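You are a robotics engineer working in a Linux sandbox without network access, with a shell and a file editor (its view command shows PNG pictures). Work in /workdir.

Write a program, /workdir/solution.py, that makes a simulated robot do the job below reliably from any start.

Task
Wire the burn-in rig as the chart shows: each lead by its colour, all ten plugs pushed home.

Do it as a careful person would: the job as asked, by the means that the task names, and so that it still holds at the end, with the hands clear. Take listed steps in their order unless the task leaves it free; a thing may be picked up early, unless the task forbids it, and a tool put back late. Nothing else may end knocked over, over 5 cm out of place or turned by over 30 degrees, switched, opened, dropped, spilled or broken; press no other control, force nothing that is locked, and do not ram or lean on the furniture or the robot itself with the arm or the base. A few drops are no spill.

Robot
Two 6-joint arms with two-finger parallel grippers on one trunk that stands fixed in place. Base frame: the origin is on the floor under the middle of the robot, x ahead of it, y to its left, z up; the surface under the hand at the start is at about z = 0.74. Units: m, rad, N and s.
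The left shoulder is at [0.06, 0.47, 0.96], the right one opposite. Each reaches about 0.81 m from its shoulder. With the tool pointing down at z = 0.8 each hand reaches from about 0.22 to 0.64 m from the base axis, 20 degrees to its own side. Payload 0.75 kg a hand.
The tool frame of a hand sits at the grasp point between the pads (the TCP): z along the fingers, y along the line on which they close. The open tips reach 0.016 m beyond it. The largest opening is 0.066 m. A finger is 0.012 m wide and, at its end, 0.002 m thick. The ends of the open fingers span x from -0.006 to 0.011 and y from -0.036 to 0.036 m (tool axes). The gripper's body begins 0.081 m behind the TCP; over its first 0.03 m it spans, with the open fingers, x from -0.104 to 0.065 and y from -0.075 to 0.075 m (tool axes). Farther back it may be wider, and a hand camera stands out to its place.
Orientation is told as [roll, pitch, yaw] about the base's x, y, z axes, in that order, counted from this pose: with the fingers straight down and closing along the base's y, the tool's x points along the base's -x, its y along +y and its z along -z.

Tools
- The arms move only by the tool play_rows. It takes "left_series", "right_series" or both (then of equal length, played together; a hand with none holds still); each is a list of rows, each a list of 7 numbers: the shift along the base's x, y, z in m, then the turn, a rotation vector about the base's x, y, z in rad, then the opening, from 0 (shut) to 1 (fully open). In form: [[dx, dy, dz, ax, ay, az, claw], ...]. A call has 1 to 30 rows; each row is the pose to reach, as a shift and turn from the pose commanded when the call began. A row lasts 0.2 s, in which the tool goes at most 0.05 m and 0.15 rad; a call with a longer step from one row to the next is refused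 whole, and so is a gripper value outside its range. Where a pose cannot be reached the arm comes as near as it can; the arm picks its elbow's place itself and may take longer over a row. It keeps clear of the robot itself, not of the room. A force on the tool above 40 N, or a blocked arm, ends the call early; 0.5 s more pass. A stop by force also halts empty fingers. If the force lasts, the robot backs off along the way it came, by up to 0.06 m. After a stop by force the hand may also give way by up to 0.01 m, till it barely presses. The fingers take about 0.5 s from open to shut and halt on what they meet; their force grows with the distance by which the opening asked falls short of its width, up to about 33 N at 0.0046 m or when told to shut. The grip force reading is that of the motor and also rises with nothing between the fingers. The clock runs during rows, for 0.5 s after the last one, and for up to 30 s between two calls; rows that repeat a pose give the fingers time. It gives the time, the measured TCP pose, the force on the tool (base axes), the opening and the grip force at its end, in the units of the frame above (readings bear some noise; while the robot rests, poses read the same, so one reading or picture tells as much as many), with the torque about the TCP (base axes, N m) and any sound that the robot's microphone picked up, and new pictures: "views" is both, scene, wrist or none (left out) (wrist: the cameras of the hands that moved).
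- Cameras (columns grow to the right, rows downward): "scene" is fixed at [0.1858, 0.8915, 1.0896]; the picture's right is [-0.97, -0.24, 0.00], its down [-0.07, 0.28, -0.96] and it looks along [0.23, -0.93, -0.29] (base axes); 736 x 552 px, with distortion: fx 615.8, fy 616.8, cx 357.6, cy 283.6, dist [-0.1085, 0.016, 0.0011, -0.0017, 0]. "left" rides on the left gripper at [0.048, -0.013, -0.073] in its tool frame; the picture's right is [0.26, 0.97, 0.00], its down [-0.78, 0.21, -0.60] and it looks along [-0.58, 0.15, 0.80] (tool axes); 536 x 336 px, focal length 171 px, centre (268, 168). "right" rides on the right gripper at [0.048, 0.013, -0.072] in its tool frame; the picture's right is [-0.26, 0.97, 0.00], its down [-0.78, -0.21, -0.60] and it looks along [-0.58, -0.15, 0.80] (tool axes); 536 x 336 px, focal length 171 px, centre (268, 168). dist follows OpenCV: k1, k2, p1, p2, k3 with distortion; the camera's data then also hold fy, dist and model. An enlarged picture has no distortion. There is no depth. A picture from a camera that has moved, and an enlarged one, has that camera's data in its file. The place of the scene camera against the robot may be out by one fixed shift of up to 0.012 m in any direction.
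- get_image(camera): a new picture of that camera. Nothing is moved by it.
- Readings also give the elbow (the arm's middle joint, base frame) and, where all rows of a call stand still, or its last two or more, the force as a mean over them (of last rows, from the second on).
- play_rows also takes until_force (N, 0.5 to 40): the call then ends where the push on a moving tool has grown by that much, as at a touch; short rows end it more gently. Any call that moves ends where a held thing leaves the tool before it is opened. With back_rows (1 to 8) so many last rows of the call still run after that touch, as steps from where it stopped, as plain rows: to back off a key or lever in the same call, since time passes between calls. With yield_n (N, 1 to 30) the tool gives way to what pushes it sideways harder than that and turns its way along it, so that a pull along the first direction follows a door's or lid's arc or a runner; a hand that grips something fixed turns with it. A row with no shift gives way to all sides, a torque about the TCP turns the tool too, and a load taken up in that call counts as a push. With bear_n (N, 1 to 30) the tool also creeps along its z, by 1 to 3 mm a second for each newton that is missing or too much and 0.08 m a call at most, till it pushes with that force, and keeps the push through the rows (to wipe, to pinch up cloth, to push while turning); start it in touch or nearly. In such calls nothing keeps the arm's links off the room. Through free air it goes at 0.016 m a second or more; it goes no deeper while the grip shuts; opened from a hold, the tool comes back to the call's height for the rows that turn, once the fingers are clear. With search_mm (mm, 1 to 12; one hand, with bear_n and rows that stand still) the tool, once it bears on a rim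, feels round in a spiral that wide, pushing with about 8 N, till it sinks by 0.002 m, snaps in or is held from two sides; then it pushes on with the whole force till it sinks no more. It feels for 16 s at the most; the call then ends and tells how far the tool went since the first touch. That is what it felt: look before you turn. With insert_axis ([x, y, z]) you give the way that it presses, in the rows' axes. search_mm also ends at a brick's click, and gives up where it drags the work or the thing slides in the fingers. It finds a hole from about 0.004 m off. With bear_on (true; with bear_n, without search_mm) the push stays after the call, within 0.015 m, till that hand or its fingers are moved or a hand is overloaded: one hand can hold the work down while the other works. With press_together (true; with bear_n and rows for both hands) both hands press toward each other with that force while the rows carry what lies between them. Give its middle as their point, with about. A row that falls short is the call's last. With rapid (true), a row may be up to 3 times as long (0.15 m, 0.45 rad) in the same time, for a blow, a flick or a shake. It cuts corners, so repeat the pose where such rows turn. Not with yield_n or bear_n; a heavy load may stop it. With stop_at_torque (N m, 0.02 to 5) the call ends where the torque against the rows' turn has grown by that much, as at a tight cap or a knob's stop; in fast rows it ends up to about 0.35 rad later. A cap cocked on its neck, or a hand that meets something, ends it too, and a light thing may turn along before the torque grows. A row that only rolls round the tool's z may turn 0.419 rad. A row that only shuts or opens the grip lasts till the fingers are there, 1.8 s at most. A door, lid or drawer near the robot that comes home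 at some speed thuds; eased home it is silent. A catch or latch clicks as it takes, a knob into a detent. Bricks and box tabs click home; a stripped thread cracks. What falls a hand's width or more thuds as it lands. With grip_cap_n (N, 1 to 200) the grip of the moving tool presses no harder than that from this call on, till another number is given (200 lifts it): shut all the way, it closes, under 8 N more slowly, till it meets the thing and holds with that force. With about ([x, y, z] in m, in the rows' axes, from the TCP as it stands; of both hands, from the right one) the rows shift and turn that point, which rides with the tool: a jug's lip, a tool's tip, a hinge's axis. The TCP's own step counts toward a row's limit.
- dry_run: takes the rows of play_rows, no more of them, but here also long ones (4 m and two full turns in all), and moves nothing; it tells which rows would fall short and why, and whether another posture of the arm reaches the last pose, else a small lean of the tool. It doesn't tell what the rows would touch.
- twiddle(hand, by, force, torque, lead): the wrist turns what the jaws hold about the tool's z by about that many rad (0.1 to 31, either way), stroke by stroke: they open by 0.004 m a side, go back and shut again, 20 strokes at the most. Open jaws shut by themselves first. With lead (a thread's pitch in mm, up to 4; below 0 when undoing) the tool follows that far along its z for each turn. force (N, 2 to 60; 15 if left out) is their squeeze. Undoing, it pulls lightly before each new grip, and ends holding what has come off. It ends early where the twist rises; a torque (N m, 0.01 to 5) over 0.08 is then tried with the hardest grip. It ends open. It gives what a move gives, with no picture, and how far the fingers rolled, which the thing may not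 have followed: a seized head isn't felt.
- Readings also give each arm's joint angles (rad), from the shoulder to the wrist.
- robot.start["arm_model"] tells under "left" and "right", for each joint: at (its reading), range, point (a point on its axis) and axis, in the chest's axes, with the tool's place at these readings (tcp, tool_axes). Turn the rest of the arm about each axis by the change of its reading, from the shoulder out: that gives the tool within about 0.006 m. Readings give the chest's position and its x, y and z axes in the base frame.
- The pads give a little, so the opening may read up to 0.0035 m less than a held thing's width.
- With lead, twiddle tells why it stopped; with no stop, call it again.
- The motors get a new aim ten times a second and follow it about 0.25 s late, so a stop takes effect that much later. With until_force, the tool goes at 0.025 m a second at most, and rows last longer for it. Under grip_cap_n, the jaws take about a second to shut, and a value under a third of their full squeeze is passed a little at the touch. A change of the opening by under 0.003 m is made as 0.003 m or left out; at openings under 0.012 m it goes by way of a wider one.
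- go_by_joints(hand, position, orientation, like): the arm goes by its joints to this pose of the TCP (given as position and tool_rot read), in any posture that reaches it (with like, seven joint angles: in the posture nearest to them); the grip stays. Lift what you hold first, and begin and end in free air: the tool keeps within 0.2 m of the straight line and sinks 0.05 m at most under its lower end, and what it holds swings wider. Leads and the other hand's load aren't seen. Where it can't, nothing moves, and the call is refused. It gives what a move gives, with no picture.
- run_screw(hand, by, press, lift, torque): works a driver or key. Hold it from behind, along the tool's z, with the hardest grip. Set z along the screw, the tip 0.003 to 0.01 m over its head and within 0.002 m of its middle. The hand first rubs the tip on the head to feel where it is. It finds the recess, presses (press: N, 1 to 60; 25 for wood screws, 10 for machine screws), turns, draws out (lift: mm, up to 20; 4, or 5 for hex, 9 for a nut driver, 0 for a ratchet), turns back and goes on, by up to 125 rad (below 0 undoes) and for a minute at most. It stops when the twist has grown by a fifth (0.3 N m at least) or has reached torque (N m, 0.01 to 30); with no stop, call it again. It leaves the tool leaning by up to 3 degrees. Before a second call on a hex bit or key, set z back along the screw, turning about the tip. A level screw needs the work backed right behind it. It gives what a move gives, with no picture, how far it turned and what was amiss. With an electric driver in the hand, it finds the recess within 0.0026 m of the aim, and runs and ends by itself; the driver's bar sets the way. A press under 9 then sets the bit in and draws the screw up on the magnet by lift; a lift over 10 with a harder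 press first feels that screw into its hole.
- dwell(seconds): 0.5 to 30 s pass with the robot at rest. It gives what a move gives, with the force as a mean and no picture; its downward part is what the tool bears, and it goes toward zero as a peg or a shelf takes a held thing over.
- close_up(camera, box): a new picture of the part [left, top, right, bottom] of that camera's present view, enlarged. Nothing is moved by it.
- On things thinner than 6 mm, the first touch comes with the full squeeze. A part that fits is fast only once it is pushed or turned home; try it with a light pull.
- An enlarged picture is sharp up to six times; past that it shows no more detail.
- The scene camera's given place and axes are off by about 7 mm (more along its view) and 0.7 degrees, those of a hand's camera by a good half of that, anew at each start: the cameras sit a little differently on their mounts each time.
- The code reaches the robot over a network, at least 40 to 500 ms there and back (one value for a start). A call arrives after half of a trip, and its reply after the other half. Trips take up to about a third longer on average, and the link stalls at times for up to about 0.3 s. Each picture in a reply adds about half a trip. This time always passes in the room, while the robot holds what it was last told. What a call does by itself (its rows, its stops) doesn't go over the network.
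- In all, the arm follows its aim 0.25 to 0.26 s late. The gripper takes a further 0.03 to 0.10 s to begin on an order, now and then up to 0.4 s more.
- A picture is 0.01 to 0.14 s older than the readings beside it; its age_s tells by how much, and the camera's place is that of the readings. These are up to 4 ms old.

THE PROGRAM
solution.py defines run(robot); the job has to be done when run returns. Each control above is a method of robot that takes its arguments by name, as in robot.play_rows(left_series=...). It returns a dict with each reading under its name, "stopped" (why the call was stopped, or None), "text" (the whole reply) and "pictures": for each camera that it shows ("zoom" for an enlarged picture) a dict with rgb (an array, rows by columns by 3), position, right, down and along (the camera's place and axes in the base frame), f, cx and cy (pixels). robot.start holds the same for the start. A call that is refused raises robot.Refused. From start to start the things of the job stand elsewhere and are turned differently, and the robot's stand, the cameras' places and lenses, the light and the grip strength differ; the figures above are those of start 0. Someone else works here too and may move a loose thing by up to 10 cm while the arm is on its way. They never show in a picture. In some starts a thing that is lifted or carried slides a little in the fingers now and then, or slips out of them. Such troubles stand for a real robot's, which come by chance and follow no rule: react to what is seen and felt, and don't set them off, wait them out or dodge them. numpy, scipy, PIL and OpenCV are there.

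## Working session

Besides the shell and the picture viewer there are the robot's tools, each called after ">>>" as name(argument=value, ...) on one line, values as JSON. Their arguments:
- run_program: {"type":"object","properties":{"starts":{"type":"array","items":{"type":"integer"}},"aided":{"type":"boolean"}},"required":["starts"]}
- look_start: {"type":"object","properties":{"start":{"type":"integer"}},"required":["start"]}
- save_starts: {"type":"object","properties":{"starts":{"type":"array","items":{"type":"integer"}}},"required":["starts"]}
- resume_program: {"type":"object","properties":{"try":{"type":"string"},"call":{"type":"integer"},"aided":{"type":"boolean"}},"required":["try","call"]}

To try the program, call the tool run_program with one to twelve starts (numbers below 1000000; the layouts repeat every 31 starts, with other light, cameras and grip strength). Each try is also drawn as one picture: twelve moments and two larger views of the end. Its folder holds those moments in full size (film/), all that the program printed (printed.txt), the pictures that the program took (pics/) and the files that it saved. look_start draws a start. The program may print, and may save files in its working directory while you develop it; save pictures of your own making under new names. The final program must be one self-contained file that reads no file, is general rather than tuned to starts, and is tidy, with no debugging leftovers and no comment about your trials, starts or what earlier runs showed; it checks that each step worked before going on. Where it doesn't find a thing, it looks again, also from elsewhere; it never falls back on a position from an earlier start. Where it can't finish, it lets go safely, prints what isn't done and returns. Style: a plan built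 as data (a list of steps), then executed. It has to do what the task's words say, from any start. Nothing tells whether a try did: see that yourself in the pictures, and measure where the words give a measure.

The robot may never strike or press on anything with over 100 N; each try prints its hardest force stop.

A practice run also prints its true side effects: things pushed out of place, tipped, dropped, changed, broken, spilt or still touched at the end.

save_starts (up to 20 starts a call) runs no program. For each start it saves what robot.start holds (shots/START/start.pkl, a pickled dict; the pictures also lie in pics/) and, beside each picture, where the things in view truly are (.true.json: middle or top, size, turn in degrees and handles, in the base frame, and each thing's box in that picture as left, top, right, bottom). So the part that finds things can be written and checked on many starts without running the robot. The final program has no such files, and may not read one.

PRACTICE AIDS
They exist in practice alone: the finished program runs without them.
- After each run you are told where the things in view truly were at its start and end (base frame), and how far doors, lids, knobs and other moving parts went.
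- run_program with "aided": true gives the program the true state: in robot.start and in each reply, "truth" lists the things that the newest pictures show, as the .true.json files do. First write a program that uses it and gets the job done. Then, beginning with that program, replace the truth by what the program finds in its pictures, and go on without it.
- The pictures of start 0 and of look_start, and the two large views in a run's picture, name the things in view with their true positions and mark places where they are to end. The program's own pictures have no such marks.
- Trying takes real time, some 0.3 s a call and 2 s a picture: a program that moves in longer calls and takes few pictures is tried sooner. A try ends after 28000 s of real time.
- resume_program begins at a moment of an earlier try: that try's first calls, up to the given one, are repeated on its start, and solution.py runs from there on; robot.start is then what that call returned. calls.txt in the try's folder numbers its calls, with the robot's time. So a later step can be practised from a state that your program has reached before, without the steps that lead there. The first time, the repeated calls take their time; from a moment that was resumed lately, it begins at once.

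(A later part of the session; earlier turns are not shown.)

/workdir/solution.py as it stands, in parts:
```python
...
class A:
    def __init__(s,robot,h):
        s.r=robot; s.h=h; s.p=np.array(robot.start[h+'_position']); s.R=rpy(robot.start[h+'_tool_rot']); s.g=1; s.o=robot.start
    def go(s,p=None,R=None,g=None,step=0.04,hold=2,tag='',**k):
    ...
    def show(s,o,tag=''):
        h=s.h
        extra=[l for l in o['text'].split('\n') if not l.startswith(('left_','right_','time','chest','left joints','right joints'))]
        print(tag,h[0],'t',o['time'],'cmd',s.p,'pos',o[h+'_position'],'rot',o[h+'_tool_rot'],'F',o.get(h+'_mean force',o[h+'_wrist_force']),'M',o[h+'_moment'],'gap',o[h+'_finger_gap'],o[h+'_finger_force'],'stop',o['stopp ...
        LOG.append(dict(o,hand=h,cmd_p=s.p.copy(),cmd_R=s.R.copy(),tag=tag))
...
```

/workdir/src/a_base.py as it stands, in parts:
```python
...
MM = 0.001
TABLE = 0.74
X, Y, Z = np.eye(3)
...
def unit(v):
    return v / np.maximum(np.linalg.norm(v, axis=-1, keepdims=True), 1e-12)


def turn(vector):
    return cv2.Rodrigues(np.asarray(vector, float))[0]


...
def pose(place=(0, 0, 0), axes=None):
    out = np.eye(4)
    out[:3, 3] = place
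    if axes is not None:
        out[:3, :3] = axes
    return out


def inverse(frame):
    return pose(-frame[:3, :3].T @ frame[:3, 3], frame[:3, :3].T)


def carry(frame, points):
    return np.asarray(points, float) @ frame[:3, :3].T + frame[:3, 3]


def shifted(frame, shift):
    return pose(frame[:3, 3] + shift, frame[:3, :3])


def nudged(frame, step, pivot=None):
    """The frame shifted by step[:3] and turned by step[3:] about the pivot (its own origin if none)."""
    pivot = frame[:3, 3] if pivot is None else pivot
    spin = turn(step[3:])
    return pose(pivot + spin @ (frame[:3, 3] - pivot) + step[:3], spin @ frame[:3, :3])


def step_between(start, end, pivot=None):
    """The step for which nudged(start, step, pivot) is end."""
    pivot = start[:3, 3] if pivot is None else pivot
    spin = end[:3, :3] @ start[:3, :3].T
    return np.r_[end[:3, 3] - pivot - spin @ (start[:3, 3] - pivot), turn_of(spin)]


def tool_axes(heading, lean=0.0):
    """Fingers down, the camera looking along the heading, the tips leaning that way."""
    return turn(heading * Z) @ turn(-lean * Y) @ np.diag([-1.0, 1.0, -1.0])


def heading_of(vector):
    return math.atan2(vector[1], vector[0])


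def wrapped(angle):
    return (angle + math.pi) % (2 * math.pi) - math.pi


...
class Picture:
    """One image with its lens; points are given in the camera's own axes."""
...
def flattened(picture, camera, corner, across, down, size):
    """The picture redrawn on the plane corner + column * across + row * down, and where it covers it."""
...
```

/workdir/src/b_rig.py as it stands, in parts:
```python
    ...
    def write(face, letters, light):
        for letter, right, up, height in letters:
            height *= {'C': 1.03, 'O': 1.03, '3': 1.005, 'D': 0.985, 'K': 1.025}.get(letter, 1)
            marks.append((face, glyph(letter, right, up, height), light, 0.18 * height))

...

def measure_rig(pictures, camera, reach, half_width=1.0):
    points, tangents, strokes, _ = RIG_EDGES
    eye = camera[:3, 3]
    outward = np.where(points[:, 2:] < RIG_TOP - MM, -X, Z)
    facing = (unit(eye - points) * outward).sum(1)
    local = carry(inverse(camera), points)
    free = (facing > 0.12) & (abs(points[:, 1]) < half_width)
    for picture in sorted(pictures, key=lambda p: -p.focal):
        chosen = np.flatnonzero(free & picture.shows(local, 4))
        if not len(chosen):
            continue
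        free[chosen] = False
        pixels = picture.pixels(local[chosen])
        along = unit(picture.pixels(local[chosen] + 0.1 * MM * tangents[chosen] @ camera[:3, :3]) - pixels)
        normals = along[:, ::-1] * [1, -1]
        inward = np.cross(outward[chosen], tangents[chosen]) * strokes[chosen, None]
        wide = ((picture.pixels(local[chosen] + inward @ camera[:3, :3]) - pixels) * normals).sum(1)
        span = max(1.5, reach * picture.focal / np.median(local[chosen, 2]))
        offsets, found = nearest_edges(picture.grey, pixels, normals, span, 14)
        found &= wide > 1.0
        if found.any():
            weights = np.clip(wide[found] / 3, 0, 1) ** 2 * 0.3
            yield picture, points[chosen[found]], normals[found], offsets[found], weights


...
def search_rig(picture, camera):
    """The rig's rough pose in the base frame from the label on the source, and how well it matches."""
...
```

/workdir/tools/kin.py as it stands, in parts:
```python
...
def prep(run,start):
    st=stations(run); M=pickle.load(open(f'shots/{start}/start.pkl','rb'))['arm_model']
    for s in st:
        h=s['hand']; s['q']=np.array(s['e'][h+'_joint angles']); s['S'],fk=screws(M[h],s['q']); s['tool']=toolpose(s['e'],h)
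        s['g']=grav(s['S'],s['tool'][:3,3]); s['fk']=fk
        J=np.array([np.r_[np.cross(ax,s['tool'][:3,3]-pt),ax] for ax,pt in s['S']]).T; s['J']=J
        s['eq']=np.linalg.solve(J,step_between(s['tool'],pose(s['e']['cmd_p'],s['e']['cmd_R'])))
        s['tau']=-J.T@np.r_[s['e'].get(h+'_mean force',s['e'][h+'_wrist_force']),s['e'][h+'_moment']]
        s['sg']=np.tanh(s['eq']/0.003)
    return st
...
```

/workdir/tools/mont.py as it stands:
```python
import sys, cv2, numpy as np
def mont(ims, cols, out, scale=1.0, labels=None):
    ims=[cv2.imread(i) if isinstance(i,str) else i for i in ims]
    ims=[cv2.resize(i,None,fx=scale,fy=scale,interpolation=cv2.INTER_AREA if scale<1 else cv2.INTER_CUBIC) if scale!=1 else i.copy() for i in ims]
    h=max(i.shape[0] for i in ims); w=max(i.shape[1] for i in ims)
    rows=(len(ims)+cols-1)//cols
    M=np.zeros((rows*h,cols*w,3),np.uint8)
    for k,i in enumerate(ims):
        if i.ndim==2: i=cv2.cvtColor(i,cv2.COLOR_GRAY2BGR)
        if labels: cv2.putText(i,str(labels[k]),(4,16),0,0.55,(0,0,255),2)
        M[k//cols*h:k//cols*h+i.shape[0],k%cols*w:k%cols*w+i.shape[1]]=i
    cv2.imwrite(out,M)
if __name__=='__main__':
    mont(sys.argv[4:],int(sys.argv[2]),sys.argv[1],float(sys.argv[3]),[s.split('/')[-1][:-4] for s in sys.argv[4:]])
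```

```bash
cd /workdir; cat > src/c_arm.py <<'E'
from b_rig import *
# ---------------------------------------------------------------- arms

JOINTS = [0, 1, 3, 4, 5, 6]
FULL_GAP = 66 * MM
# What is unknown of an arm: six joint offsets, a shift of its readings, and the seat of its camera.
ARM_SPREAD = np.r_[[0.01] * 3, [0.04] * 2, 0.08, [1.5 * MM] * 3, [4 * MM] * 3, [0.008] * 3]
SIGHTING_NOISE = np.diag([(0.3 * MM) ** 2] * 3 + [0.002 ** 2] * 3)


def twists(axes, points, pivot):
    """The steps about the pivot that unit turns about these lines make, as columns."""
    return np.c_[np.cross(axes, pivot - points), axes].T


class Arm:
    """One arm.  Its poses are the true ones in the rig's frame, unless they are called read or commanded."""

    def __init__(self, robot, side):
        self.robot, self.side, self.sign = robot, side, 1 if side == 'left' else -1
        model, chest = robot.start['arm_model'][side], pose(robot.start['chest position'])
        self.axes = unit(np.array(model['axis'], float)[JOINTS])
        self.points = carry(chest, np.array(model['point'])[JOINTS])
        self.zero = np.array(model['at'])[JOINTS]
        self.limits = np.array(model['range'])[JOINTS]
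        self.flange = chest @ pose(model['tcp'], Rotation.from_matrix(np.transpose(model['tool_axes'])).as_matrix())
        self.span = np.linalg.norm(self.points[[2, 4]] - self.points[[1, 2]], axis=1).sum()
        self.errors = np.zeros(len(ARM_SPREAD))
        self.base = np.eye(4)
        self.take(robot.start)
        self.stated_seat = inverse(self.read) @ Picture(robot.start['pictures'][side]).stated
        self.command, self.opening = self.read, FULL_GAP

    def take(self, reply):
        axes = Rotation.from_euler('xyz', reply[self.side + '_tool_rot']).as_matrix() @ tool_axes(0)
        self.read = pose(reply[self.side + '_position'], axes)
        self.joints = np.array(reply[self.side + '_joint angles'])[JOINTS]
        self.gap = reply[self.side + '_finger_gap']
        self.force = np.array(reply.get(self.side + '_mean force', reply[self.side + '_wrist_force']))
        self.reply = reply

    def chain(self, joints):
        """The joints' axes, points on them, and the tool, in the base frame."""
        frame, axes, points = np.eye(4), [], []
        for axis, point, angle in zip(self.axes, self.points, joints - self.zero):
            axes.append(frame[:3, :3] @ axis)
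            points.append(carry(frame, point))
            spin = turn(axis * angle)
            frame = frame @ pose(point - spin @ point, spin)
        return np.array(axes), np.array(points), frame @ self.flange

    def true_tool(self, joints, read):
        correction = self.chain(joints + self.errors[:6])[2] @ inverse(self.chain(joints)[2])
        return self.base @ shifted(correction @ read, self.errors[6:9])

    @property
    def tool(self):
        return self.true_tool(self.joints, self.read)

    @property
    def seat(self):
        return nudged(self.stated_seat, self.errors[9:])

    @property
    def camera(self):
        return self.tool @ self.seat

    def solve(self, goal, spare=0.0):
        """The joint angles that put the tool at a goal in the base frame, or None."""
        wrist = carry(goal @ inverse(self.flange), self.points[4]) - self.points[1]
        if np.linalg.norm(wrist) > self.span - spare:
            return None
        bearing = heading_of(wrist)
        joints = self.zero.copy()
        joints[0] += (bearing - heading_of(self.points[4] - self.points[1])) * self.axes[0, 2]
        joints[5] = wrapped(heading_of(goal[:3, 1]) - math.pi / 2 - bearing) * self.sign
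        for _ in range(30):
            axes, points, tool = self.chain(joints)
            miss = step_between(tool, goal)
            if abs(miss).max() < 2e-5:
                inside = (joints > self.limits[:, 0] + 0.1) & (joints < self.limits[:, 1] - 0.1)
                return joints if inside.all() else None
            slopes = twists(axes, points, tool[:3, 3])
            step = np.linalg.solve(slopes.T @ slopes + 1e-5 * np.eye(6), slopes.T @ miss)
            joints += step / max(1.0, abs(step).max() / 0.4)
        return None

    def joints_for(self, target, spare=0.0):
        """What the joints read when the tool truly is at the target, or None if it is out of reach."""
        joints = self.solve(shifted(inverse(self.base) @ target, -self.errors[6:9]), spare)
        return None if joints is None else joints - self.errors[:6]

    def play(self, commands, rest=2, **options):
        """Run through the commanded poses, and stay at the last one for some more rows."""
        commands = list(commands) + commands[-1:] * rest
        for first in range(0, len(commands), 20):
            part = commands[first:first + 20]
            rows = [[*map(float, step_between(self.command, command)), self.opening / FULL_GAP] for command in part]
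            self.take(self.robot.play_rows(**{self.side + '_series': rows}, **options))
            self.command = part[-1]
            if self.reply['stopped']:
                self.command = self.read
                return False
        return True

    def line(self, start, end, pace):
        step = step_between(start, end)
        count = max(1, math.ceil(np.linalg.norm(step[:3]) / pace), math.ceil(np.linalg.norm(step[3:]) / 0.13))
        return [nudged(start, step * (row + 1) / count) for row in range(count)]

    def travel(self, *targets, pace=0.04):
        """Go through the targets on straight lines, turning the way that the joints allow."""
        commands, start = [self.command], self.joints
        for target in targets:
            end = self.joints_for(target)
            if end is None:
                return False
            origin, goal = commands[-1][:3, 3], self.chain(end)[2][:3, 3]
            count = 1 + int(abs(end - start).max() / 1.5)
            for part in np.arange(1, count + 1) / count:
                axes = self.chain(start + (end - start) * part)[2][:3, :3]
                commands += self.line(commands[-1], pose(origin + (goal - origin) * part, axes), pace)
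            start = end
        return self.play(commands[1:])

    def shift(self, step, pivot=None, pace=0.02, **options):
        """Move the commanded pose by a step in the rig's frame."""
        tool = self.tool
        change = step_between(tool, nudged(tool, step, pivot))
        change = (change.reshape(2, 3) @ self.base[:3, :3]).ravel()
        return self.play(self.line(self.command, nudged(self.command, change), pace), **options)

    def settle(self, target, within=1.0 * MM, tries=4):
        """Correct the command until the soft joints have brought the tool to the target."""
        for _ in range(tries):
            miss = step_between(self.tool, target)
            if np.linalg.norm(miss[:3]) < within and np.linalg.norm(miss[3:]) < within / 0.06:
                return True
            if not self.shift(0.85 * miss):
                return False
        return False

    def grip(self, gap):
        self.opening = gap
        return self.play([self.command], rest=4)

    def look(self):
        reply = self.robot.get_image(camera=self.side)
        return Picture(reply['pictures'][self.side])

    def zoom(self, lens, points, margin=4):
        """An enlarged picture of the part of the wide one that holds the points, given in the camera's axes."""
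        pixels = np.clip(lens.pixels(points), 0, lens.size)
        low, high = pixels.min(0) - margin, pixels.max(0) + margin
        half = lens.size / 2 * np.clip(((high - low) / lens.size).max(), 1 / 6, 1)
        middle = np.clip((low + high) / 2, half, lens.size - half)
        reply = self.robot.close_up(camera=self.side, box=[*map(float, middle - half), *map(float, middle + half)])
        return Picture(reply['pictures']['zoom'])


class Calibration:
    """Where the rig stands and how each arm misreads itself, fitted to all sightings of the rig's print."""

    def __init__(self, arms):
        self.arms, self.sightings = arms, []
        self.values = np.zeros(4 + len(arms) * len(ARM_SPREAD))
        self.prior = np.diag(np.r_[1, 1, 3 * MM, 1, np.tile(ARM_SPREAD, len(arms))] ** -2.0)
        self.pull = np.zeros(len(self.values))
        self.covariance = np.linalg.inv(self.prior)
        self.spread_out()

    def columns(self, arm):
        return 4 + len(ARM_SPREAD) * self.arms.index(arm) + np.arange(len(ARM_SPREAD))

    def spread_out(self):
        for arm in self.arms:
            arm.base = inverse(pose(self.values[:3] + TABLE * Z, turn(self.values[3] * Z)))
            arm.errors = self.values[self.columns(arm)]

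    def predict(self, arm, joints, read, pivot):
        """The camera's pose, and how it moves about the pivot with each unknown."""
        tool = arm.true_tool(joints, read)
        camera, spin = tool @ arm.seat, arm.base[:3, :3]
        axes, points, _ = arm.chain(joints + arm.errors[:6])
        slopes = np.zeros((6, len(self.values)))
        slopes[:3, :3], slopes[:, 3:4] = -spin, twists(-Z[None], np.zeros(3), pivot)
        slopes[:, self.columns(arm)] = np.c_[
            twists(axes @ spin.T, carry(arm.base, points), pivot), np.r_[spin, np.zeros((3, 3))],
            np.r_[tool[:3, :3], np.zeros((3, 3))], twists(tool[:3, :3].T, camera[:3, 3], pivot)]
        return camera, slopes

    def doubt(self, arm, pivot):
        slopes = self.predict(arm, arm.joints, arm.read, pivot)[1]
        return slopes @ self.covariance @ slopes.T + SIGHTING_NOISE

    def add_sighting(self, arm, camera, information, pivot):
        information = np.linalg.solve(np.eye(6) + information @ SIGHTING_NOISE, information)
        self.sightings.append((arm, arm.joints, arm.read, camera, information, pivot))
        self.refit()

    def add_seat(self, arm, seat, information):
        columns = self.columns(arm)[9:]
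        self.prior[np.ix_(columns, columns)] += information
        self.pull[columns] += information @ step_between(arm.stated_seat, seat)
        self.refit()

    def refit(self):
        for _ in range(3):
            normal, push = self.prior.copy(), self.pull - self.prior @ self.values
            for arm, joints, read, seen, information, pivot in self.sightings:
                camera, slopes = self.predict(arm, joints, read, pivot)
                miss = step_between(camera, seen, pivot)
                weight = information / (1 + miss @ information @ miss / 30)
                normal += slopes.T @ weight @ slopes
                push += slopes.T @ weight @ miss
            self.covariance = np.linalg.inv(normal)
            self.values += self.covariance @ push
            self.spread_out()
E
cat > tools/build.py <<'E'
import sys,re,glob
# usage: build.py out file...
out=sys.argv[1]; parts=[]
for f in sys.argv[2:]:
    t=open(f).read(); t=re.sub(r'^from [a-z]_\w+ import \*\n','',t,flags=re.M); parts.append(t.strip('\n'))
open(out,'w').write('\n\n\n'.join(parts)+'\n')
E
cat > tools/rec.py <<'E'
import pickle
np.set_printoptions(precision=2, suppress=True, linewidth=200)
class Recorder:
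    def __init__(s, robot):
        s.robot, s.log, s.Refused = robot, [], robot.Refused
        s.start = robot.start; s.keep('start', {}, robot.start)
    def keep(s, name, kw, o):
        o = dict(o)
        if o.get('pictures'):
            o['pictures'] = {k: dict(v, rgb=cv2.imencode('.png', np.asarray(v['rgb']), [cv2.IMWRITE_PNG_COMPRESSION, 1])[1]) for k, v in o['pictures'].items()}
        s.log.append((name, kw, o))
    def note(s, *a): s.log.append(('note', a, {}))
    def __getattr__(s, name):
        def call(**kw):
            o = getattr(s.robot, name)(**kw); s.keep(name, kw, o); return o
        return call
    def save(s): pickle.dump(s.log, open('log.pkl', 'wb'))
E
cat > tools/rd.py <<'E'
import sys,pickle,glob,os; sys.path[:0]=['/workdir/src','/workdir/tools']
import cv2,numpy as np
from mont import mont
np.set_printoptions(precision=2, suppress=True, linewidth=200)
def rundir(r): return r if os.path.isdir(str(r)) else glob.glob(f'/workdir/runs/{int(r):03d}_*')[0]
def load(r,decode=True):
    L=pickle.load(open(rundir(r)+'/log.pkl','rb'))
    if decode:
      for n,k,o in L:
        for v in (o.get('pictures') or {}).values(): v['rgb']=cv2.imdecode(v['rgb'],1)
    return L
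class Fake:
    def __init__(s,start): s.start=start
def bgr(p,scale=1):
    im=np.clip(p.rgb[...,::-1],0,255).astype(np.uint8).copy()
    return im if scale==1 else cv2.resize(im,None,fx=scale,fy=scale,interpolation=cv2.INTER_CUBIC)
def dots(im,px,col=(0,0,255),scale=1,r=0):
    for u in np.asarray(px).reshape(-1,2):
        if np.abs(u).max()<5000: cv2.circle(im,tuple(int(v) for v in (u+.5)*scale),r,col,-1)
    return im
def up(im): return cv2.rotate(im,cv2.ROTATE_180)
E
cat > tools/exp1.py <<'E'
def aimed(arm, target, distance, heading, lean):
    """Tool pose for which the target lies amid the clear part of the picture."""
    axes = tool_axes(heading, lean)
    ray = unit(np.array([-0.2, 0, 1.0]))
    return pose(target - axes @ (arm.seat[:3, 3] + distance * ray), axes)

def run(robot):
    robot = Recorder(robot)
    try: body(robot)
    finally: robot.save()

def body(robot):
    arms = [Arm(robot, s) for s in ('left', 'right')]
    cal = Calibration(arms)
    lens = Picture(robot.start['pictures']['left'])
    def base(arm, p, h, l): return arm.base @ pose(p, tool_axes(h, l))
    def park(arm): print('park', arm.travel(base(arm, [0.3, 0.45 * arm.sign, 1.0], 0, 0)))
    for arm in arms: park(arm)
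    for arm in arms:
        s = arm.sign
        arm.travel(base(arm, [0.42, 0.1 * s, 0.97], 0, 0.5))
        robot.note('lock', arm.side)
        p = arm.look()
        rig, score = search_rig(p, inverse(arm.base) @ arm.camera)
        print(arm.side, score, rig[:3, 3] * 1000, np.degrees(heading_of(rig[:3, 0])))
        loc = inverse(inverse(arm.base) @ arm.camera) @ rig
        arm.zoom(lens, carry(loc, [[x, y, z] for x, z in ((0, 0.02), (0.11, 0.058)) for y in (-0.11, 0.11)]))
        R = arm.base @ rig
        for y, d, h, l in ((0.0, 0.17, -0.3, 0.6), (0.23, 0.16, 0.1, 0.5), (0.3, 0.2, -0.7, 0.4), (0.2, 0.2, 0.8, 0.4)):
            t = np.array([0, y * s, 0.045])
            ok = arm.travel(R @ aimed(arm, t, d, h * s, l))
            robot.note('station', arm.side, ok)
            arm.look(); arm.zoom(lens, carry(inverse(arm.camera) @ R, [t + [0, k * 0.1, 0] for k in (-1, 1)]))
        arm.travel(R @ pose([-0.17, 0.3 * s, 0.05], tool_axes(s * 1.57, 0.0)))
        for g in (66, 36, 16):
            arm.grip(g * MM); robot.note('fingers', arm.side)
            arm.look(); arm.zoom(lens, carry(inverse(arm.seat), [[0, k * (g / 2 + 6) * MM, z] for k in (-1, 1) for z in (0.02, -0.02)]))
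        arm.grip(FULL_GAP)
        for y in (0.1, 0.29, 0.48):
            t = np.array([0.36, y * s, TABLE])
            ok = arm.travel(arm.base @ aimed(arm, t, 0.42, s * 1.57 + 0.0, -0.2))
            robot.note('tile', arm.side, ok)
            arm.look(); arm.zoom(lens, carry(inverse(arm.camera) @ arm.base, [t + [k * 0.22, 0, 0] for k in (-1, 1)]))
        park(arm)
E
python3 tools/build.py solution.py src/a_base.py src/b_rig.py src/c_arm.py tools/rec.py tools/exp1.py
python3 - <<'E'
import sys; sys.path[:0]=['/workdir/tools']
from rd import *
from c_arm import *
import time
s=pickle.load(open('/workdir/shots/3/start.pkl','rb'))
for side in ('left','right'):
    a=Arm(Fake(s),side); print(a.span)
    for p,h,l in (([0.3,0.45,1.0],0,0),([0.42,0.1,0.97],0,.5),([0.5,0.0,.77],0,.5),([0.3,0.3,.76],1.57,.3),([0.3,0.3,.76],-1.57,.3),([0.2,0.5,.76],1.57,.3),([0.35,0.0,.76],3,.0),([0.34,0.1,1.1],1.57,-.2)):
        t=time.time(); print(a.solve(pose(np.array(p)*[1,a.sign,1],tool_axes(h*a.sign,l))),round(time.time()-t,4))
E
```

```text
0.6057992288934178
[ 0.08 -0.37  2.15  0.    1.37  0.08] 0.0012
[ 0.95  0.37  1.45 -0.46  1.07  1.12] 0.0008
None 0.0011
[ 0.76  0.43  2.18 -0.31  0.77  2.58] 0.001
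[ 0.43  0.31  2.43  0.81  0.38 -1.89] 0.0012
[ 0.2   0.15  2.86 -0.99  0.35  2.75] 0.0016
[ 1.02  0.96  1.04 -0.    1.14 -2.27] 0.0009
[0.87 0.28 1.08 0.13 1.63 2.45] 0.0007
0.605844382138029
[ 0.08 -0.37  2.15  0.    1.37  0.08] 0.0009
[ 0.95  0.37  1.45 -0.46  1.07  1.12] 0.0009
None 0.0012
[ 0.76  0.43  2.18 -0.31  0.77  2.58] 0.001
[ 0.43  0.31  2.43  0.81  0.38 -1.89] 0.0013
[ 0.2   0.15  2.86 -0.99  0.35  2.75] 0.0015
[ 1.02  0.96  1.04 -0.    1.14 -2.27] 0.001
[0.87 0.28 1.08 0.13 1.63 2.45] 0.0007
```

>>> run_program(starts=[0,7,30,11,23,8])

```text
start 0: the program ran to its end; ended at 90 s after 74 calls; force stops 0; side effects: none; picture: runs/009_start0/film.png
truly, at the start (base frame, m): red lead middle [0.349, 0.078, 0.743]; red plug middle [0.357, 0.35, 0.746], turned -1.0 degrees; red plug middle [0.342, -0.193, 0.746], turned 179.0 degrees; yellow lead middle [0.492, 0.168, 0.743]; yellow plug middle [0.496, 0.4, 0.746], turned -1.0 degrees; yellow plug middle [0.487, -0.063, 0.746], turned 179.0 degrees; green lead middle [0.279, -0.013, 0.743]; green plug middle [0.296, 0.258, 0.746], turned -4.0 degrees; green plug middle [0.262, -0.284, 0.746], turned 176.0 degrees; blue lead middle [0.445, -0.116, 0.743]; blue plug middle [0.463, 0.155, 0.746], turned -4.0 degrees; blue plug middle [0.427, -0.387, 0.746], turned 176.0 degrees; white lead middle [0.406, 0.089, 0.742]; white plug middle [0.444, 0.444, 0.746], turned -6.0 degrees; white plug middle [0.367, -0.266, 0.746], turned 174.0 degrees
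truly, at the end (base frame, m): red lead middle [0.349, 0.078, 0.743]; red plug middle [0.357, 0.35, 0.746], turned -1.0 degrees; red plug middle [0.342, -0.193, 0.746], turned 179.0 degrees; yellow lead middle [0.492, 0.168, 0.743]; yellow plug middle [0.496, 0.4, 0.746], turned -1.0 degrees; yellow plug middle [0.487, -0.063, 0.746], turned 179.0 degrees; green lead middle [0.279, -0.013, 0.743]; green plug middle [0.296, 0.258, 0.746], turned -4.0 degrees; green plug middle [0.262, -0.284, 0.746], turned 176.0 degrees; blue lead middle [0.445, -0.116, 0.743]; blue plug middle [0.463, 0.155, 0.746], turned -4.0 degrees; blue plug middle [0.427, -0.387, 0.746], turned 176.0 degrees; white lead middle [0.406, 0.089, 0.742]; white plug middle [0.444, 0.444, 0.746], turned -6.0 degrees; white plug middle [0.367, -0.266, 0.746], turned 174.0 degrees
park True
park True
left 0.8422815203666687 [511.92  58.97 740.  ] 4.0
park True
right 0.8227256536483765 [506.  50. 740.] 0.0
park True

start 7: the program ran to its end; ended at 83 s after 74 calls; force stops 0; side effects: none; picture: runs/009_start7/film.png
truly, at the start (base frame, m): red lead middle [0.277, 0.046, 0.743]; red plug middle [0.261, 0.317, 0.746], turned 2.0 degrees; red plug middle [0.287, -0.224, 0.746], turned -177.0 degrees; yellow lead middle [0.403, 0.012, 0.744]; yellow plug middle [0.419, 0.242, 0.746], turned -4.0 degrees; yellow plug middle [0.384, -0.218, 0.746], turned -180.0 degrees; green lead middle [0.306, -0.181, 0.743]; green plug middle [0.253, 0.085, 0.746], turned 15.0 degrees; green plug middle [0.346, -0.45, 0.746], turned -172.0 degrees; blue lead middle [0.398, -0.104, 0.743]; blue plug middle [0.34, 0.158, 0.746], turned 20.0 degrees; blue plug middle [0.444, -0.371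, 0.746], turned -168.0 degrees; white lead middle [0.398, 0.079, 0.754]; white plug middle [0.328, 0.421, 0.746], turned 17.0 degrees; white plug middle [0.51, -0.227, 0.805], turned -125.0 degrees
truly, at the end (base frame, m): red lead middle [0.277, 0.046, 0.743]; red plug middle [0.261, 0.317, 0.746], turned 2.0 degrees; red plug middle [0.287, -0.224, 0.746], turned -177.0 degrees; yellow lead middle [0.403, 0.012, 0.744]; yellow plug middle [0.419, 0.242, 0.746], turned -4.0 degrees; yellow plug middle [0.384, -0.218, 0.746], turned -180.0 degrees; green lead middle [0.306, -0.181, 0.743]; green plug middle [0.253, 0.085, 0.746], turned 15.0 degrees; green plug middle [0.346, -0.45, 0.746], turned -172.0 degrees; blue lead middle [0.398, -0.104, 0.743]; blue plug middle [0.34, 0.158, 0.746], turned 20.0 degrees; blue plug middle [0.444, -0.371, 0.746], turned -168.0 degrees; white lead middle [0.398, 0.079, 0.754]; white plug middle [0.328, 0.421, 0.746], turned 17.0 degrees; white plug middle [0.51, -0.227, 0.805], turned -125.0 degrees
park True
park True
left 0.7053212523460388 [442.   8. 740.] 0.0
park True
right 0.655687689781189 [462.  12. 740.] 0.0
park True

start 30: the program ran to its end; ended at 81 s after 74 calls; force stops 0; side effects: none; picture: runs/009_start30/film.png
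truly, at the start (base frame, m): red lead middle [0.394, 0.098, 0.743]; red plug middle [0.353, 0.365, 0.746], turned 8.0 degrees; red plug middle [0.446, -0.168, 0.749], turned -166.0 degrees; yellow lead middle [0.419, -0.059, 0.744]; yellow plug middle [0.444, 0.171, 0.746], turned 2.0 degrees; yellow plug middle [0.384, -0.287, 0.746], turned 175.0 degrees; green lead middle [0.261, -0.033, 0.743]; green plug middle [0.228, 0.237, 0.746], turned 7.0 degrees; green plug middle [0.293, -0.302, 0.746], turned -173.0 degrees; blue lead middle [0.443, -0.202, 0.743]; blue plug middle [0.423, 0.068, 0.746], turned 8.0 degrees; blue plug middle [0.46, -0.473, 0.746], turned -176.0 degrees; white lead middle [0.353, -0.139, 0.742]; white plug middle [0.32, 0.217, 0.746], turned 5.0 degrees; white plug middle [0.385, -0.494, 0.746], turned -175.0 degrees
truly, at the end (base frame, m): red lead middle [0.394, 0.098, 0.743]; red plug middle [0.353, 0.365, 0.746], turned 8.0 degrees; red plug middle [0.446, -0.168, 0.749], turned -166.0 degrees; yellow lead middle [0.419, -0.059, 0.744]; yellow plug middle [0.444, 0.171, 0.746], turned 2.0 degrees; yellow plug middle [0.384, -0.287, 0.746], turned 175.0 degrees; green lead middle [0.261, -0.033, 0.743]; green plug middle [0.228, 0.237, 0.746], turned 7.0 degrees; green plug middle [0.293, -0.302, 0.746], turned -173.0 degrees; blue lead middle [0.443, -0.202, 0.743]; blue plug middle [0.46, -0.473, 0.746], turned -176.0 degrees; white lead middle [0.353, -0.139, 0.742]; white plug middle [0.32, 0.217, 0.746], turned 5.0 degrees; white plug middle [0.385, -0.494, 0.746], turned -175.0 degrees
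park True
park True
left 0.4660026431083679 [438. -64. 740.] 0.0
park True
right 0.7479873895645142 [466.81 -47.73 740.  ] 6.000000000000001
park True

start 11: the program ran to its end; ended at 84 s after 74 calls; force stops 0; side effects: none; picture: runs/009_start11/film.png
truly, at the start (base frame, m): red lead middle [0.362, 0.012, 0.743]; red plug middle [0.381, 0.283, 0.746], turned -8.0 degrees; red plug middle [0.357, -0.259, 0.746], turned 179.0 degrees; yellow lead middle [0.473, -0.001, 0.743]; yellow plug middle [0.483, 0.23, 0.746], turned -3.0 degrees; yellow plug middle [0.476, -0.232, 0.746], turned -174.0 degrees; green lead middle [0.297, -0.138, 0.743]; green plug middle [0.281, 0.133, 0.746], turned 3.0 degrees; green plug middle [0.313, -0.409, 0.746], turned -177.0 degrees; blue lead middle [0.452, -0.216, 0.743]; blue plug middle [0.408, 0.051, 0.746], turned 8.0 degrees; blue plug middle [0.488, -0.486, 0.746], turned -172.0 degrees; white lead middle [0.38, 0.017, 0.742]; white plug middle [0.345, 0.37, 0.746], turned 8.0 degrees; white plug middle [0.441, -0.329, 0.746], turned -156.0 degrees
truly, at the end (base frame, m): red lead middle [0.362, 0.012, 0.743]; red plug middle [0.381, 0.283, 0.746], turned -8.0 degrees; red plug middle [0.357, -0.259, 0.746], turned 179.0 degrees; yellow lead middle [0.473, -0.001, 0.743]; yellow plug middle [0.483, 0.23, 0.746], turned -3.0 degrees; yellow plug middle [0.476, -0.232, 0.746], turned -174.0 degrees; green lead middle [0.297, -0.138, 0.743]; green plug middle [0.281, 0.133, 0.746], turned 3.0 degrees; green plug middle [0.313, -0.409, 0.746], turned -177.0 degrees; blue lead middle [0.452, -0.216, 0.743]; blue plug middle [0.408, 0.051, 0.746], turned 8.0 degrees; blue plug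 middle [0.488, -0.486, 0.746], turned -172.0 degrees; white lead middle [0.38, 0.017, 0.742]; white plug middle [0.345, 0.37, 0.746], turned 8.0 degrees; white plug middle [0.441, -0.329, 0.746], turned -156.0 degrees
park True
park True
left 0.43961161375045776 [500.01 -76.42 740.  ] -6.000000000000001
park True
right 0.7595452666282654 [498.79 -46.03 740.  ] -4.0
park True

start 23: the program ran to its end; ended at 94 s after 74 calls; force stops 0; side effects: none; picture: runs/009_start23/film.png
truly, at the start (base frame, m): red lead middle [0.294, 0.079, 0.743]; red plug middle [0.334, 0.346, 0.746], turned -10.0 degrees; red plug middle [0.254, -0.189, 0.746], turned 171.0 degrees; yellow lead middle [0.463, 0.137, 0.743]; yellow plug middle [0.475, 0.368, 0.746], turned -2.0 degrees; yellow plug middle [0.456, -0.094, 0.746], turned 178.0 degrees; green lead middle [0.3, -0.036, 0.743]; green plug middle [0.34, 0.23, 0.746], turned 1.0 degrees; green plug middle [0.255, -0.304, 0.746], turned 173.0 degrees; blue lead middle [0.435, -0.09, 0.743]; blue plug middle [0.474, 0.179, 0.748], turned -8.0 degrees; blue plug middle [0.398, -0.359, 0.746], turned 172.0 degrees; white lead middle [0.491, 0.147, 0.742]; white plug middle [0.502, 0.503, 0.746], turned -4.0 degrees; white plug middle [0.46, -0.204, 0.746], turned 165.0 degrees
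truly, at the end (base frame, m): red lead middle [0.294, 0.079, 0.743]; red plug middle [0.334, 0.346, 0.746], turned -10.0 degrees; red plug middle [0.254, -0.189, 0.746], turned 171.0 degrees; yellow lead middle [0.463, 0.137, 0.743]; yellow plug middle [0.475, 0.368, 0.746], turned -2.0 degrees; yellow plug middle [0.456, -0.094, 0.746], turned 178.0 degrees; green lead middle [0.3, -0.036, 0.743]; green plug middle [0.34, 0.23, 0.746], turned 1.0 degrees; green plug middle [0.255, -0.304, 0.746], turned 173.0 degrees; blue lead middle [0.435, -0.09, 0.743]; blue plug middle [0.474, 0.179, 0.748], turned -8.0 degrees; blue plug middle [0.398, -0.359, 0.746], turned 172.0 degrees; white lead middle [0.491, 0.147, 0.742]; white plug middle [0.502, 0.503, 0.746], turned -4.0 degrees; white plug middle [0.46, -0.204, 0.746], turned 165.0 degrees
park True
park True
left 0.7527929544448853 [503.39  39.91 740.  ] -2.0
park True
right 0.6550066471099854 [501.16  24.06 740.  ] 2.0
park True

start 8: the program ran to its end; ended at 81 s after 74 calls; force stops 0; side effects: none; picture: runs/009_start8/film.png
truly, at the start (base frame, m): red lead middle [0.266, 0.032, 0.743]; red plug middle [0.285, 0.301, 0.746], turned -5.0 degrees; red plug middle [0.242, -0.238, 0.746], turned 175.0 degrees; yellow lead middle [0.434, 0.116, 0.743]; yellow plug middle [0.436, 0.348, 0.746], turned 0.0 degrees; yellow plug middle [0.445, -0.115, 0.746], turned -175.0 degrees; green lead middle [0.247, -0.051, 0.743]; green plug middle [0.264, 0.219, 0.748], turned 5.0 degrees; green plug middle [0.219, -0.321, 0.746], turned 175.0 degrees; blue lead middle [0.405, 0.053, 0.743]; blue plug middle [0.383, 0.323, 0.746], turned 2.0 degrees; blue plug middle [0.428, -0.217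, 0.746], turned -176.0 degrees; white lead middle [0.403, 0.101, 0.744]; white plug middle [0.417, 0.454, 0.746], turned -3.0 degrees; white plug middle [0.377, -0.252, 0.746], turned 177.0 degrees
truly, at the end (base frame, m): red lead middle [0.266, 0.032, 0.743]; red plug middle [0.285, 0.301, 0.746], turned -5.0 degrees; red plug middle [0.242, -0.238, 0.746], turned 175.0 degrees; yellow lead middle [0.434, 0.116, 0.743]; yellow plug middle [0.436, 0.348, 0.746], turned 0.0 degrees; yellow plug middle [0.445, -0.115, 0.746], turned -175.0 degrees; green lead middle [0.247, -0.051, 0.743]; green plug middle [0.264, 0.219, 0.748], turned 5.0 degrees; green plug middle [0.219, -0.321, 0.746], turned 175.0 degrees; blue lead middle [0.405, 0.053, 0.743]; blue plug middle [0.383, 0.323, 0.746], turned 2.0 degrees; blue plug middle [0.428, -0.217, 0.746], turned -176.0 degrees; white lead middle [0.403, 0.101, 0.744]; white plug middle [0.417, 0.454, 0.746], turned -3.0 degrees; white plug middle [0.377, -0.252, 0.746], turned 177.0 degrees
park True
park True
left 0.6819997429847717 [446.61  10.48 740.  ] 6.000000000000001
park True
right 0.693257749080658 [473.37   8.16 740.  ] 4.0
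park True
```

```bash
cd /workdir; sed -i 's|def rundir(r): return.*|def rundir(r): return r if os.path.isdir(str(r)) else (f"/workdir/runs/{int(r.split(":")[0]):03d}_start{r.split(":")[1]}" if ":" in str(r) else glob.glob(f"/workdir/runs/{int(r):03d}_*")[0])|; s|^def rundir(r): return r if os.path.isdir(str(r)) else (f"/workdir/runs/{int(r.split(":")\[0\]):03d}_start{r.split(":")\[1\]}"|def rundir(r): return r if os.path.isdir(str(r)) else ("/workdir/runs/%03d_start%s"%(int(r.split(":")[0]),r.split(":")[1])|' tools/rd.py; python3 - <<'E'
import sys; sys.path[:0]=['/workdir/tools']
from rd import *
L=load('9:30'); ims=[];lab=[]
for n,k,o in L[1:]:
    if n=='note': tag=k
    for c,v in (o.get('pictures') or {}).items(): ims.append(up(v['rgb'][...,::-1])); lab.append(str(tag))
mont(ims[:22],4,'v/a.png',0.85,lab)
E
```

```text
(no output)
```

View /workdir/v/a.png

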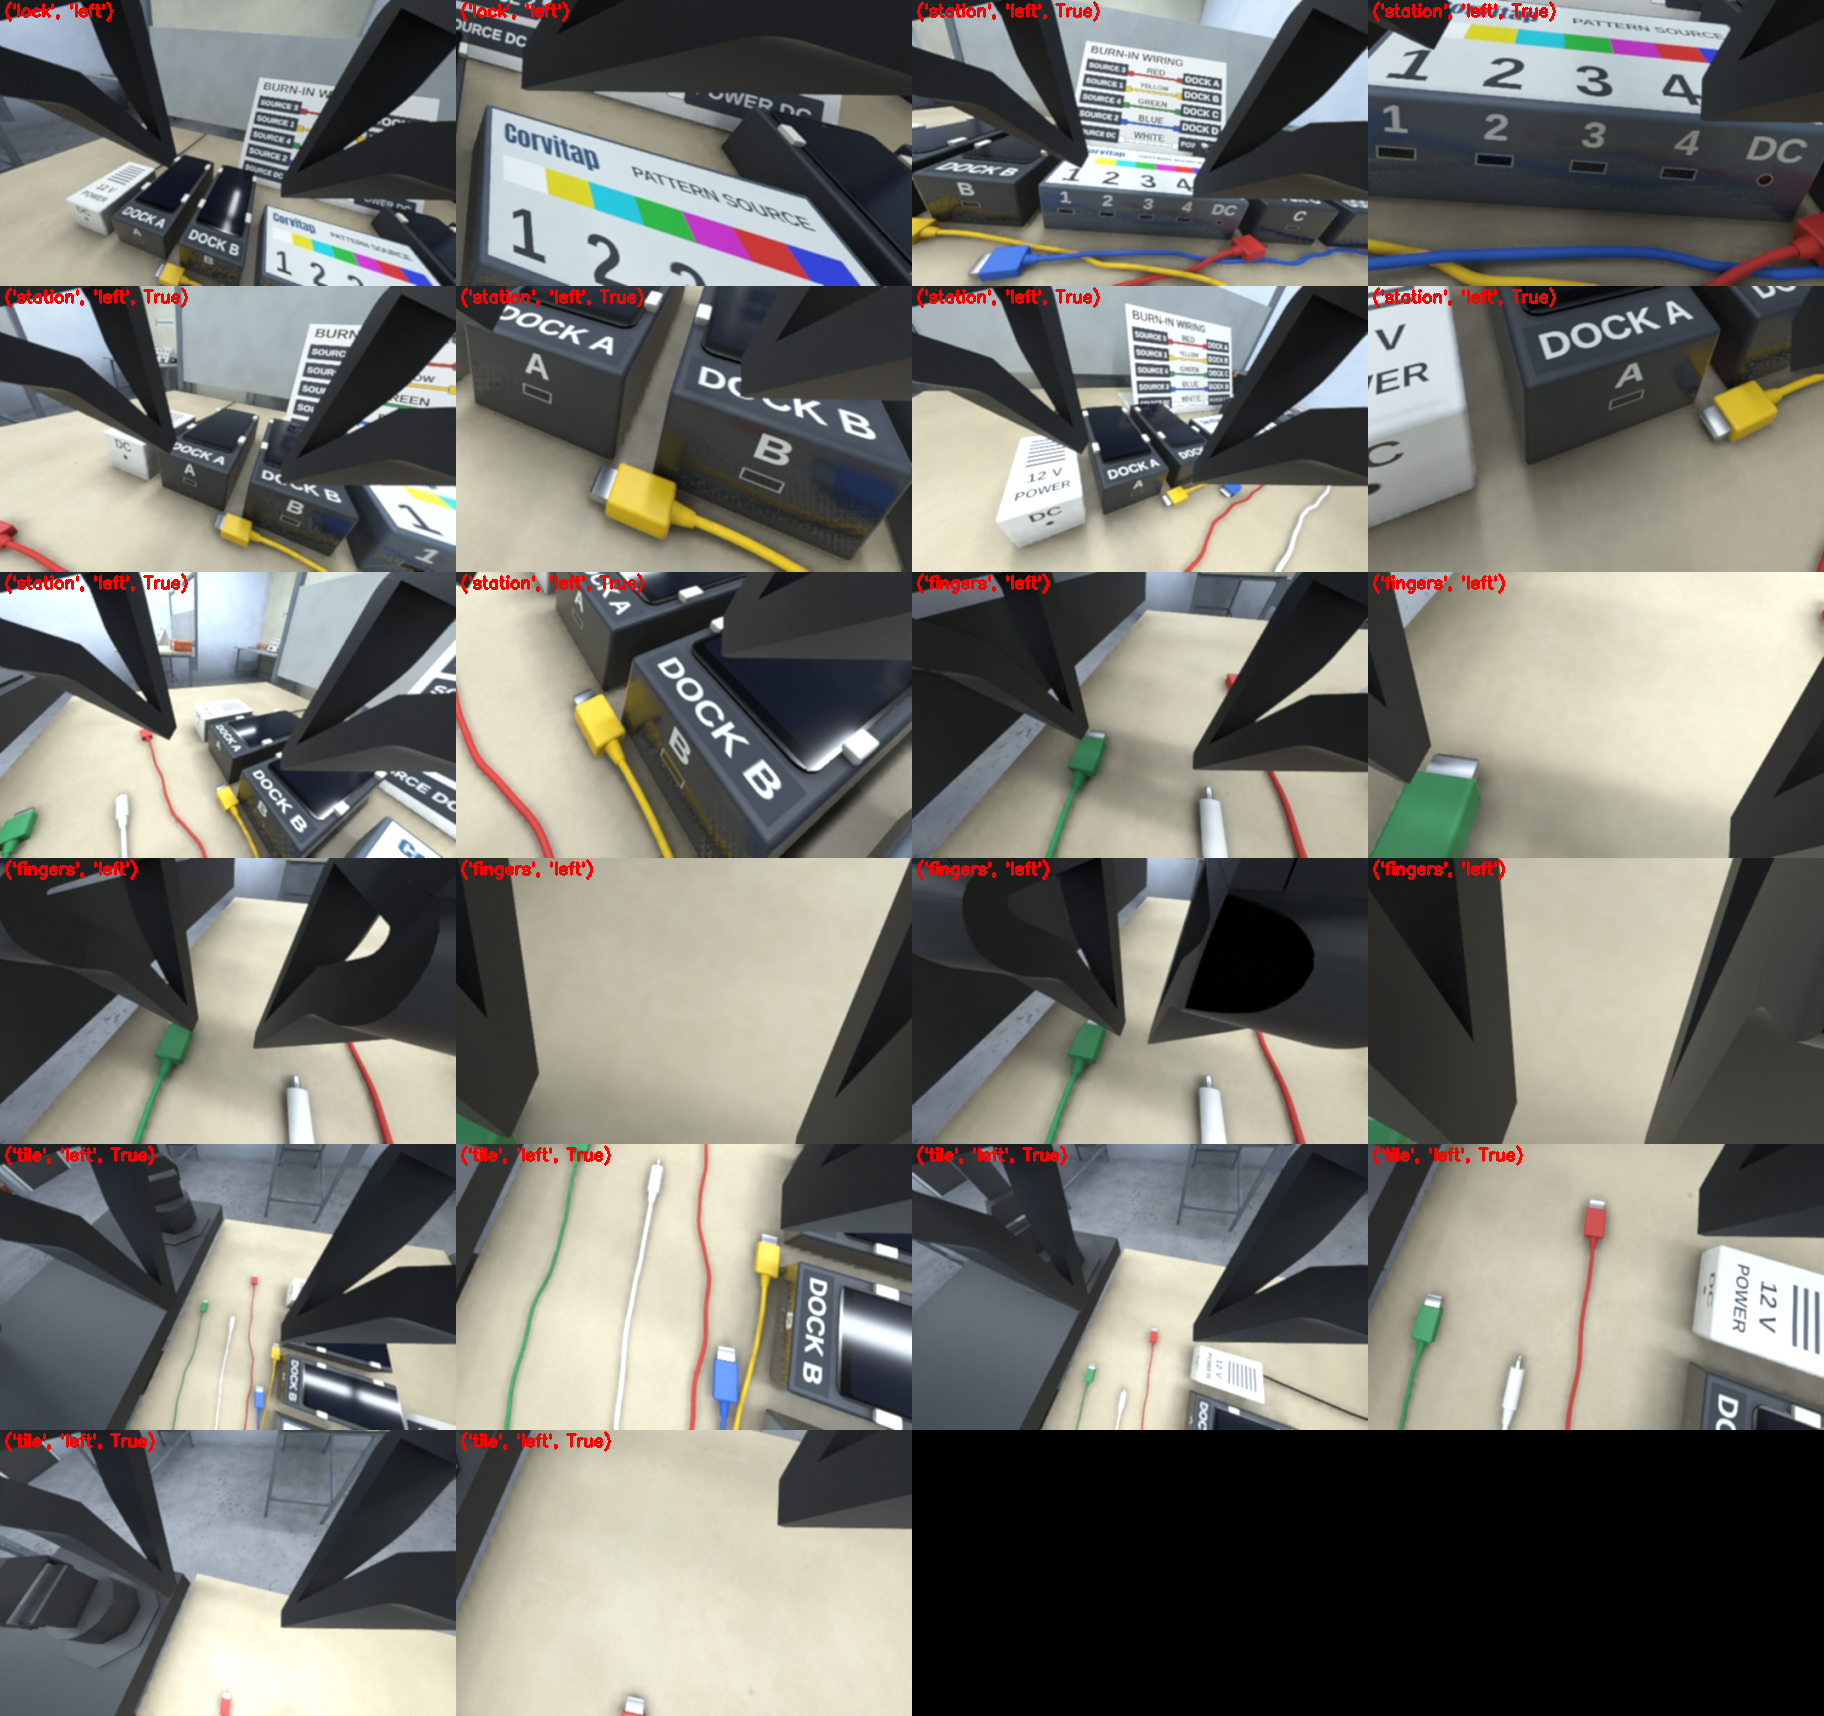

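```bash
cd /workdir; cat >> tools/rd.py <<'E'
def shots(L,Arm,Picture):
    """stations: dict(tag, side, reply, pics)"""
    out=[];tag=None;last=L[0][2]
    for n,k,o in L[1:]:
        if n=='note': tag=k; continue
        if 'left_position' in o: last=o
        for c,v in (o.get('pictures') or {}).items():
            if c=='scene': continue
            side=k.get('camera',c)
            if out and out[-1]['side']==side and out[-1]['mv'] is mv: out[-1]['pics'].append(Picture(v))
            else: out.append(dict(tag=tag,side=side,reply=last,pics=[Picture(v)],mv=mv))
        if n not in('get_image','close_up'): mv=o
    return out
E
python3 - <<'E'
import sys; sys.path[:0]=['/workdir/tools']
from rd import *
from c_arm import *
L=load('9:0'); print([ (n,list(o.keys())) for n,k,o in L if n=='get_image'][0])
S=shots(L,Arm,Picture); arms={s:Arm(Fake(L[0][2]),s) for s in('left','right')}
M={'left':np.r_[np.array([-2.1,-2.2,3.3])*MM,np.radians([.26,0,0])],'right':np.r_[np.array([-2,-3.3,4.5])*MM,np.radians([-.5,.24,.19])]}
ims=[];lab=[]
for s in S:
    if s['tag'][0]!='fingers': continue
    a=arms[s['side']]; a.take(s['reply']); m=M[s['side']]
    seat=pose([.0483,-.0128*a.sign,-.0725],a.stated_seat[:3,:3])@pose(m[:3],turn(m[3:]))
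    for k in (1,-1):
        if abs(k*a.gap/2-seat[1,3])<0.012: continue
        im,_=flattened(s['pics'][0],seat,np.array([-.03,k*a.gap/2,-.08]),X*.2*MM,Z*.2*MM,(400,520))
        im=(255*(im[...,::-1]/255)**.5).astype(np.uint8)
        for x in range(-30,50,10): cv2.line(im,((x+30)*5,0),((x+30)*5,520),(0,0,255) if x==0 else (0,160,0),1)
        for z in range(-80,24,10): cv2.line(im,(0,(z+80)*5),(400,(z+80)*5),(0,0,255) if z==0 else (0,160,0),1)
        ims.append(im);lab.append(f"{s['side']} {k} {a.gap}")
mont(ims,4,'v/a.png',1,lab)
E
```

```text
('get_image', ['stopped', 'text', 'taken', 'pictures'])
```

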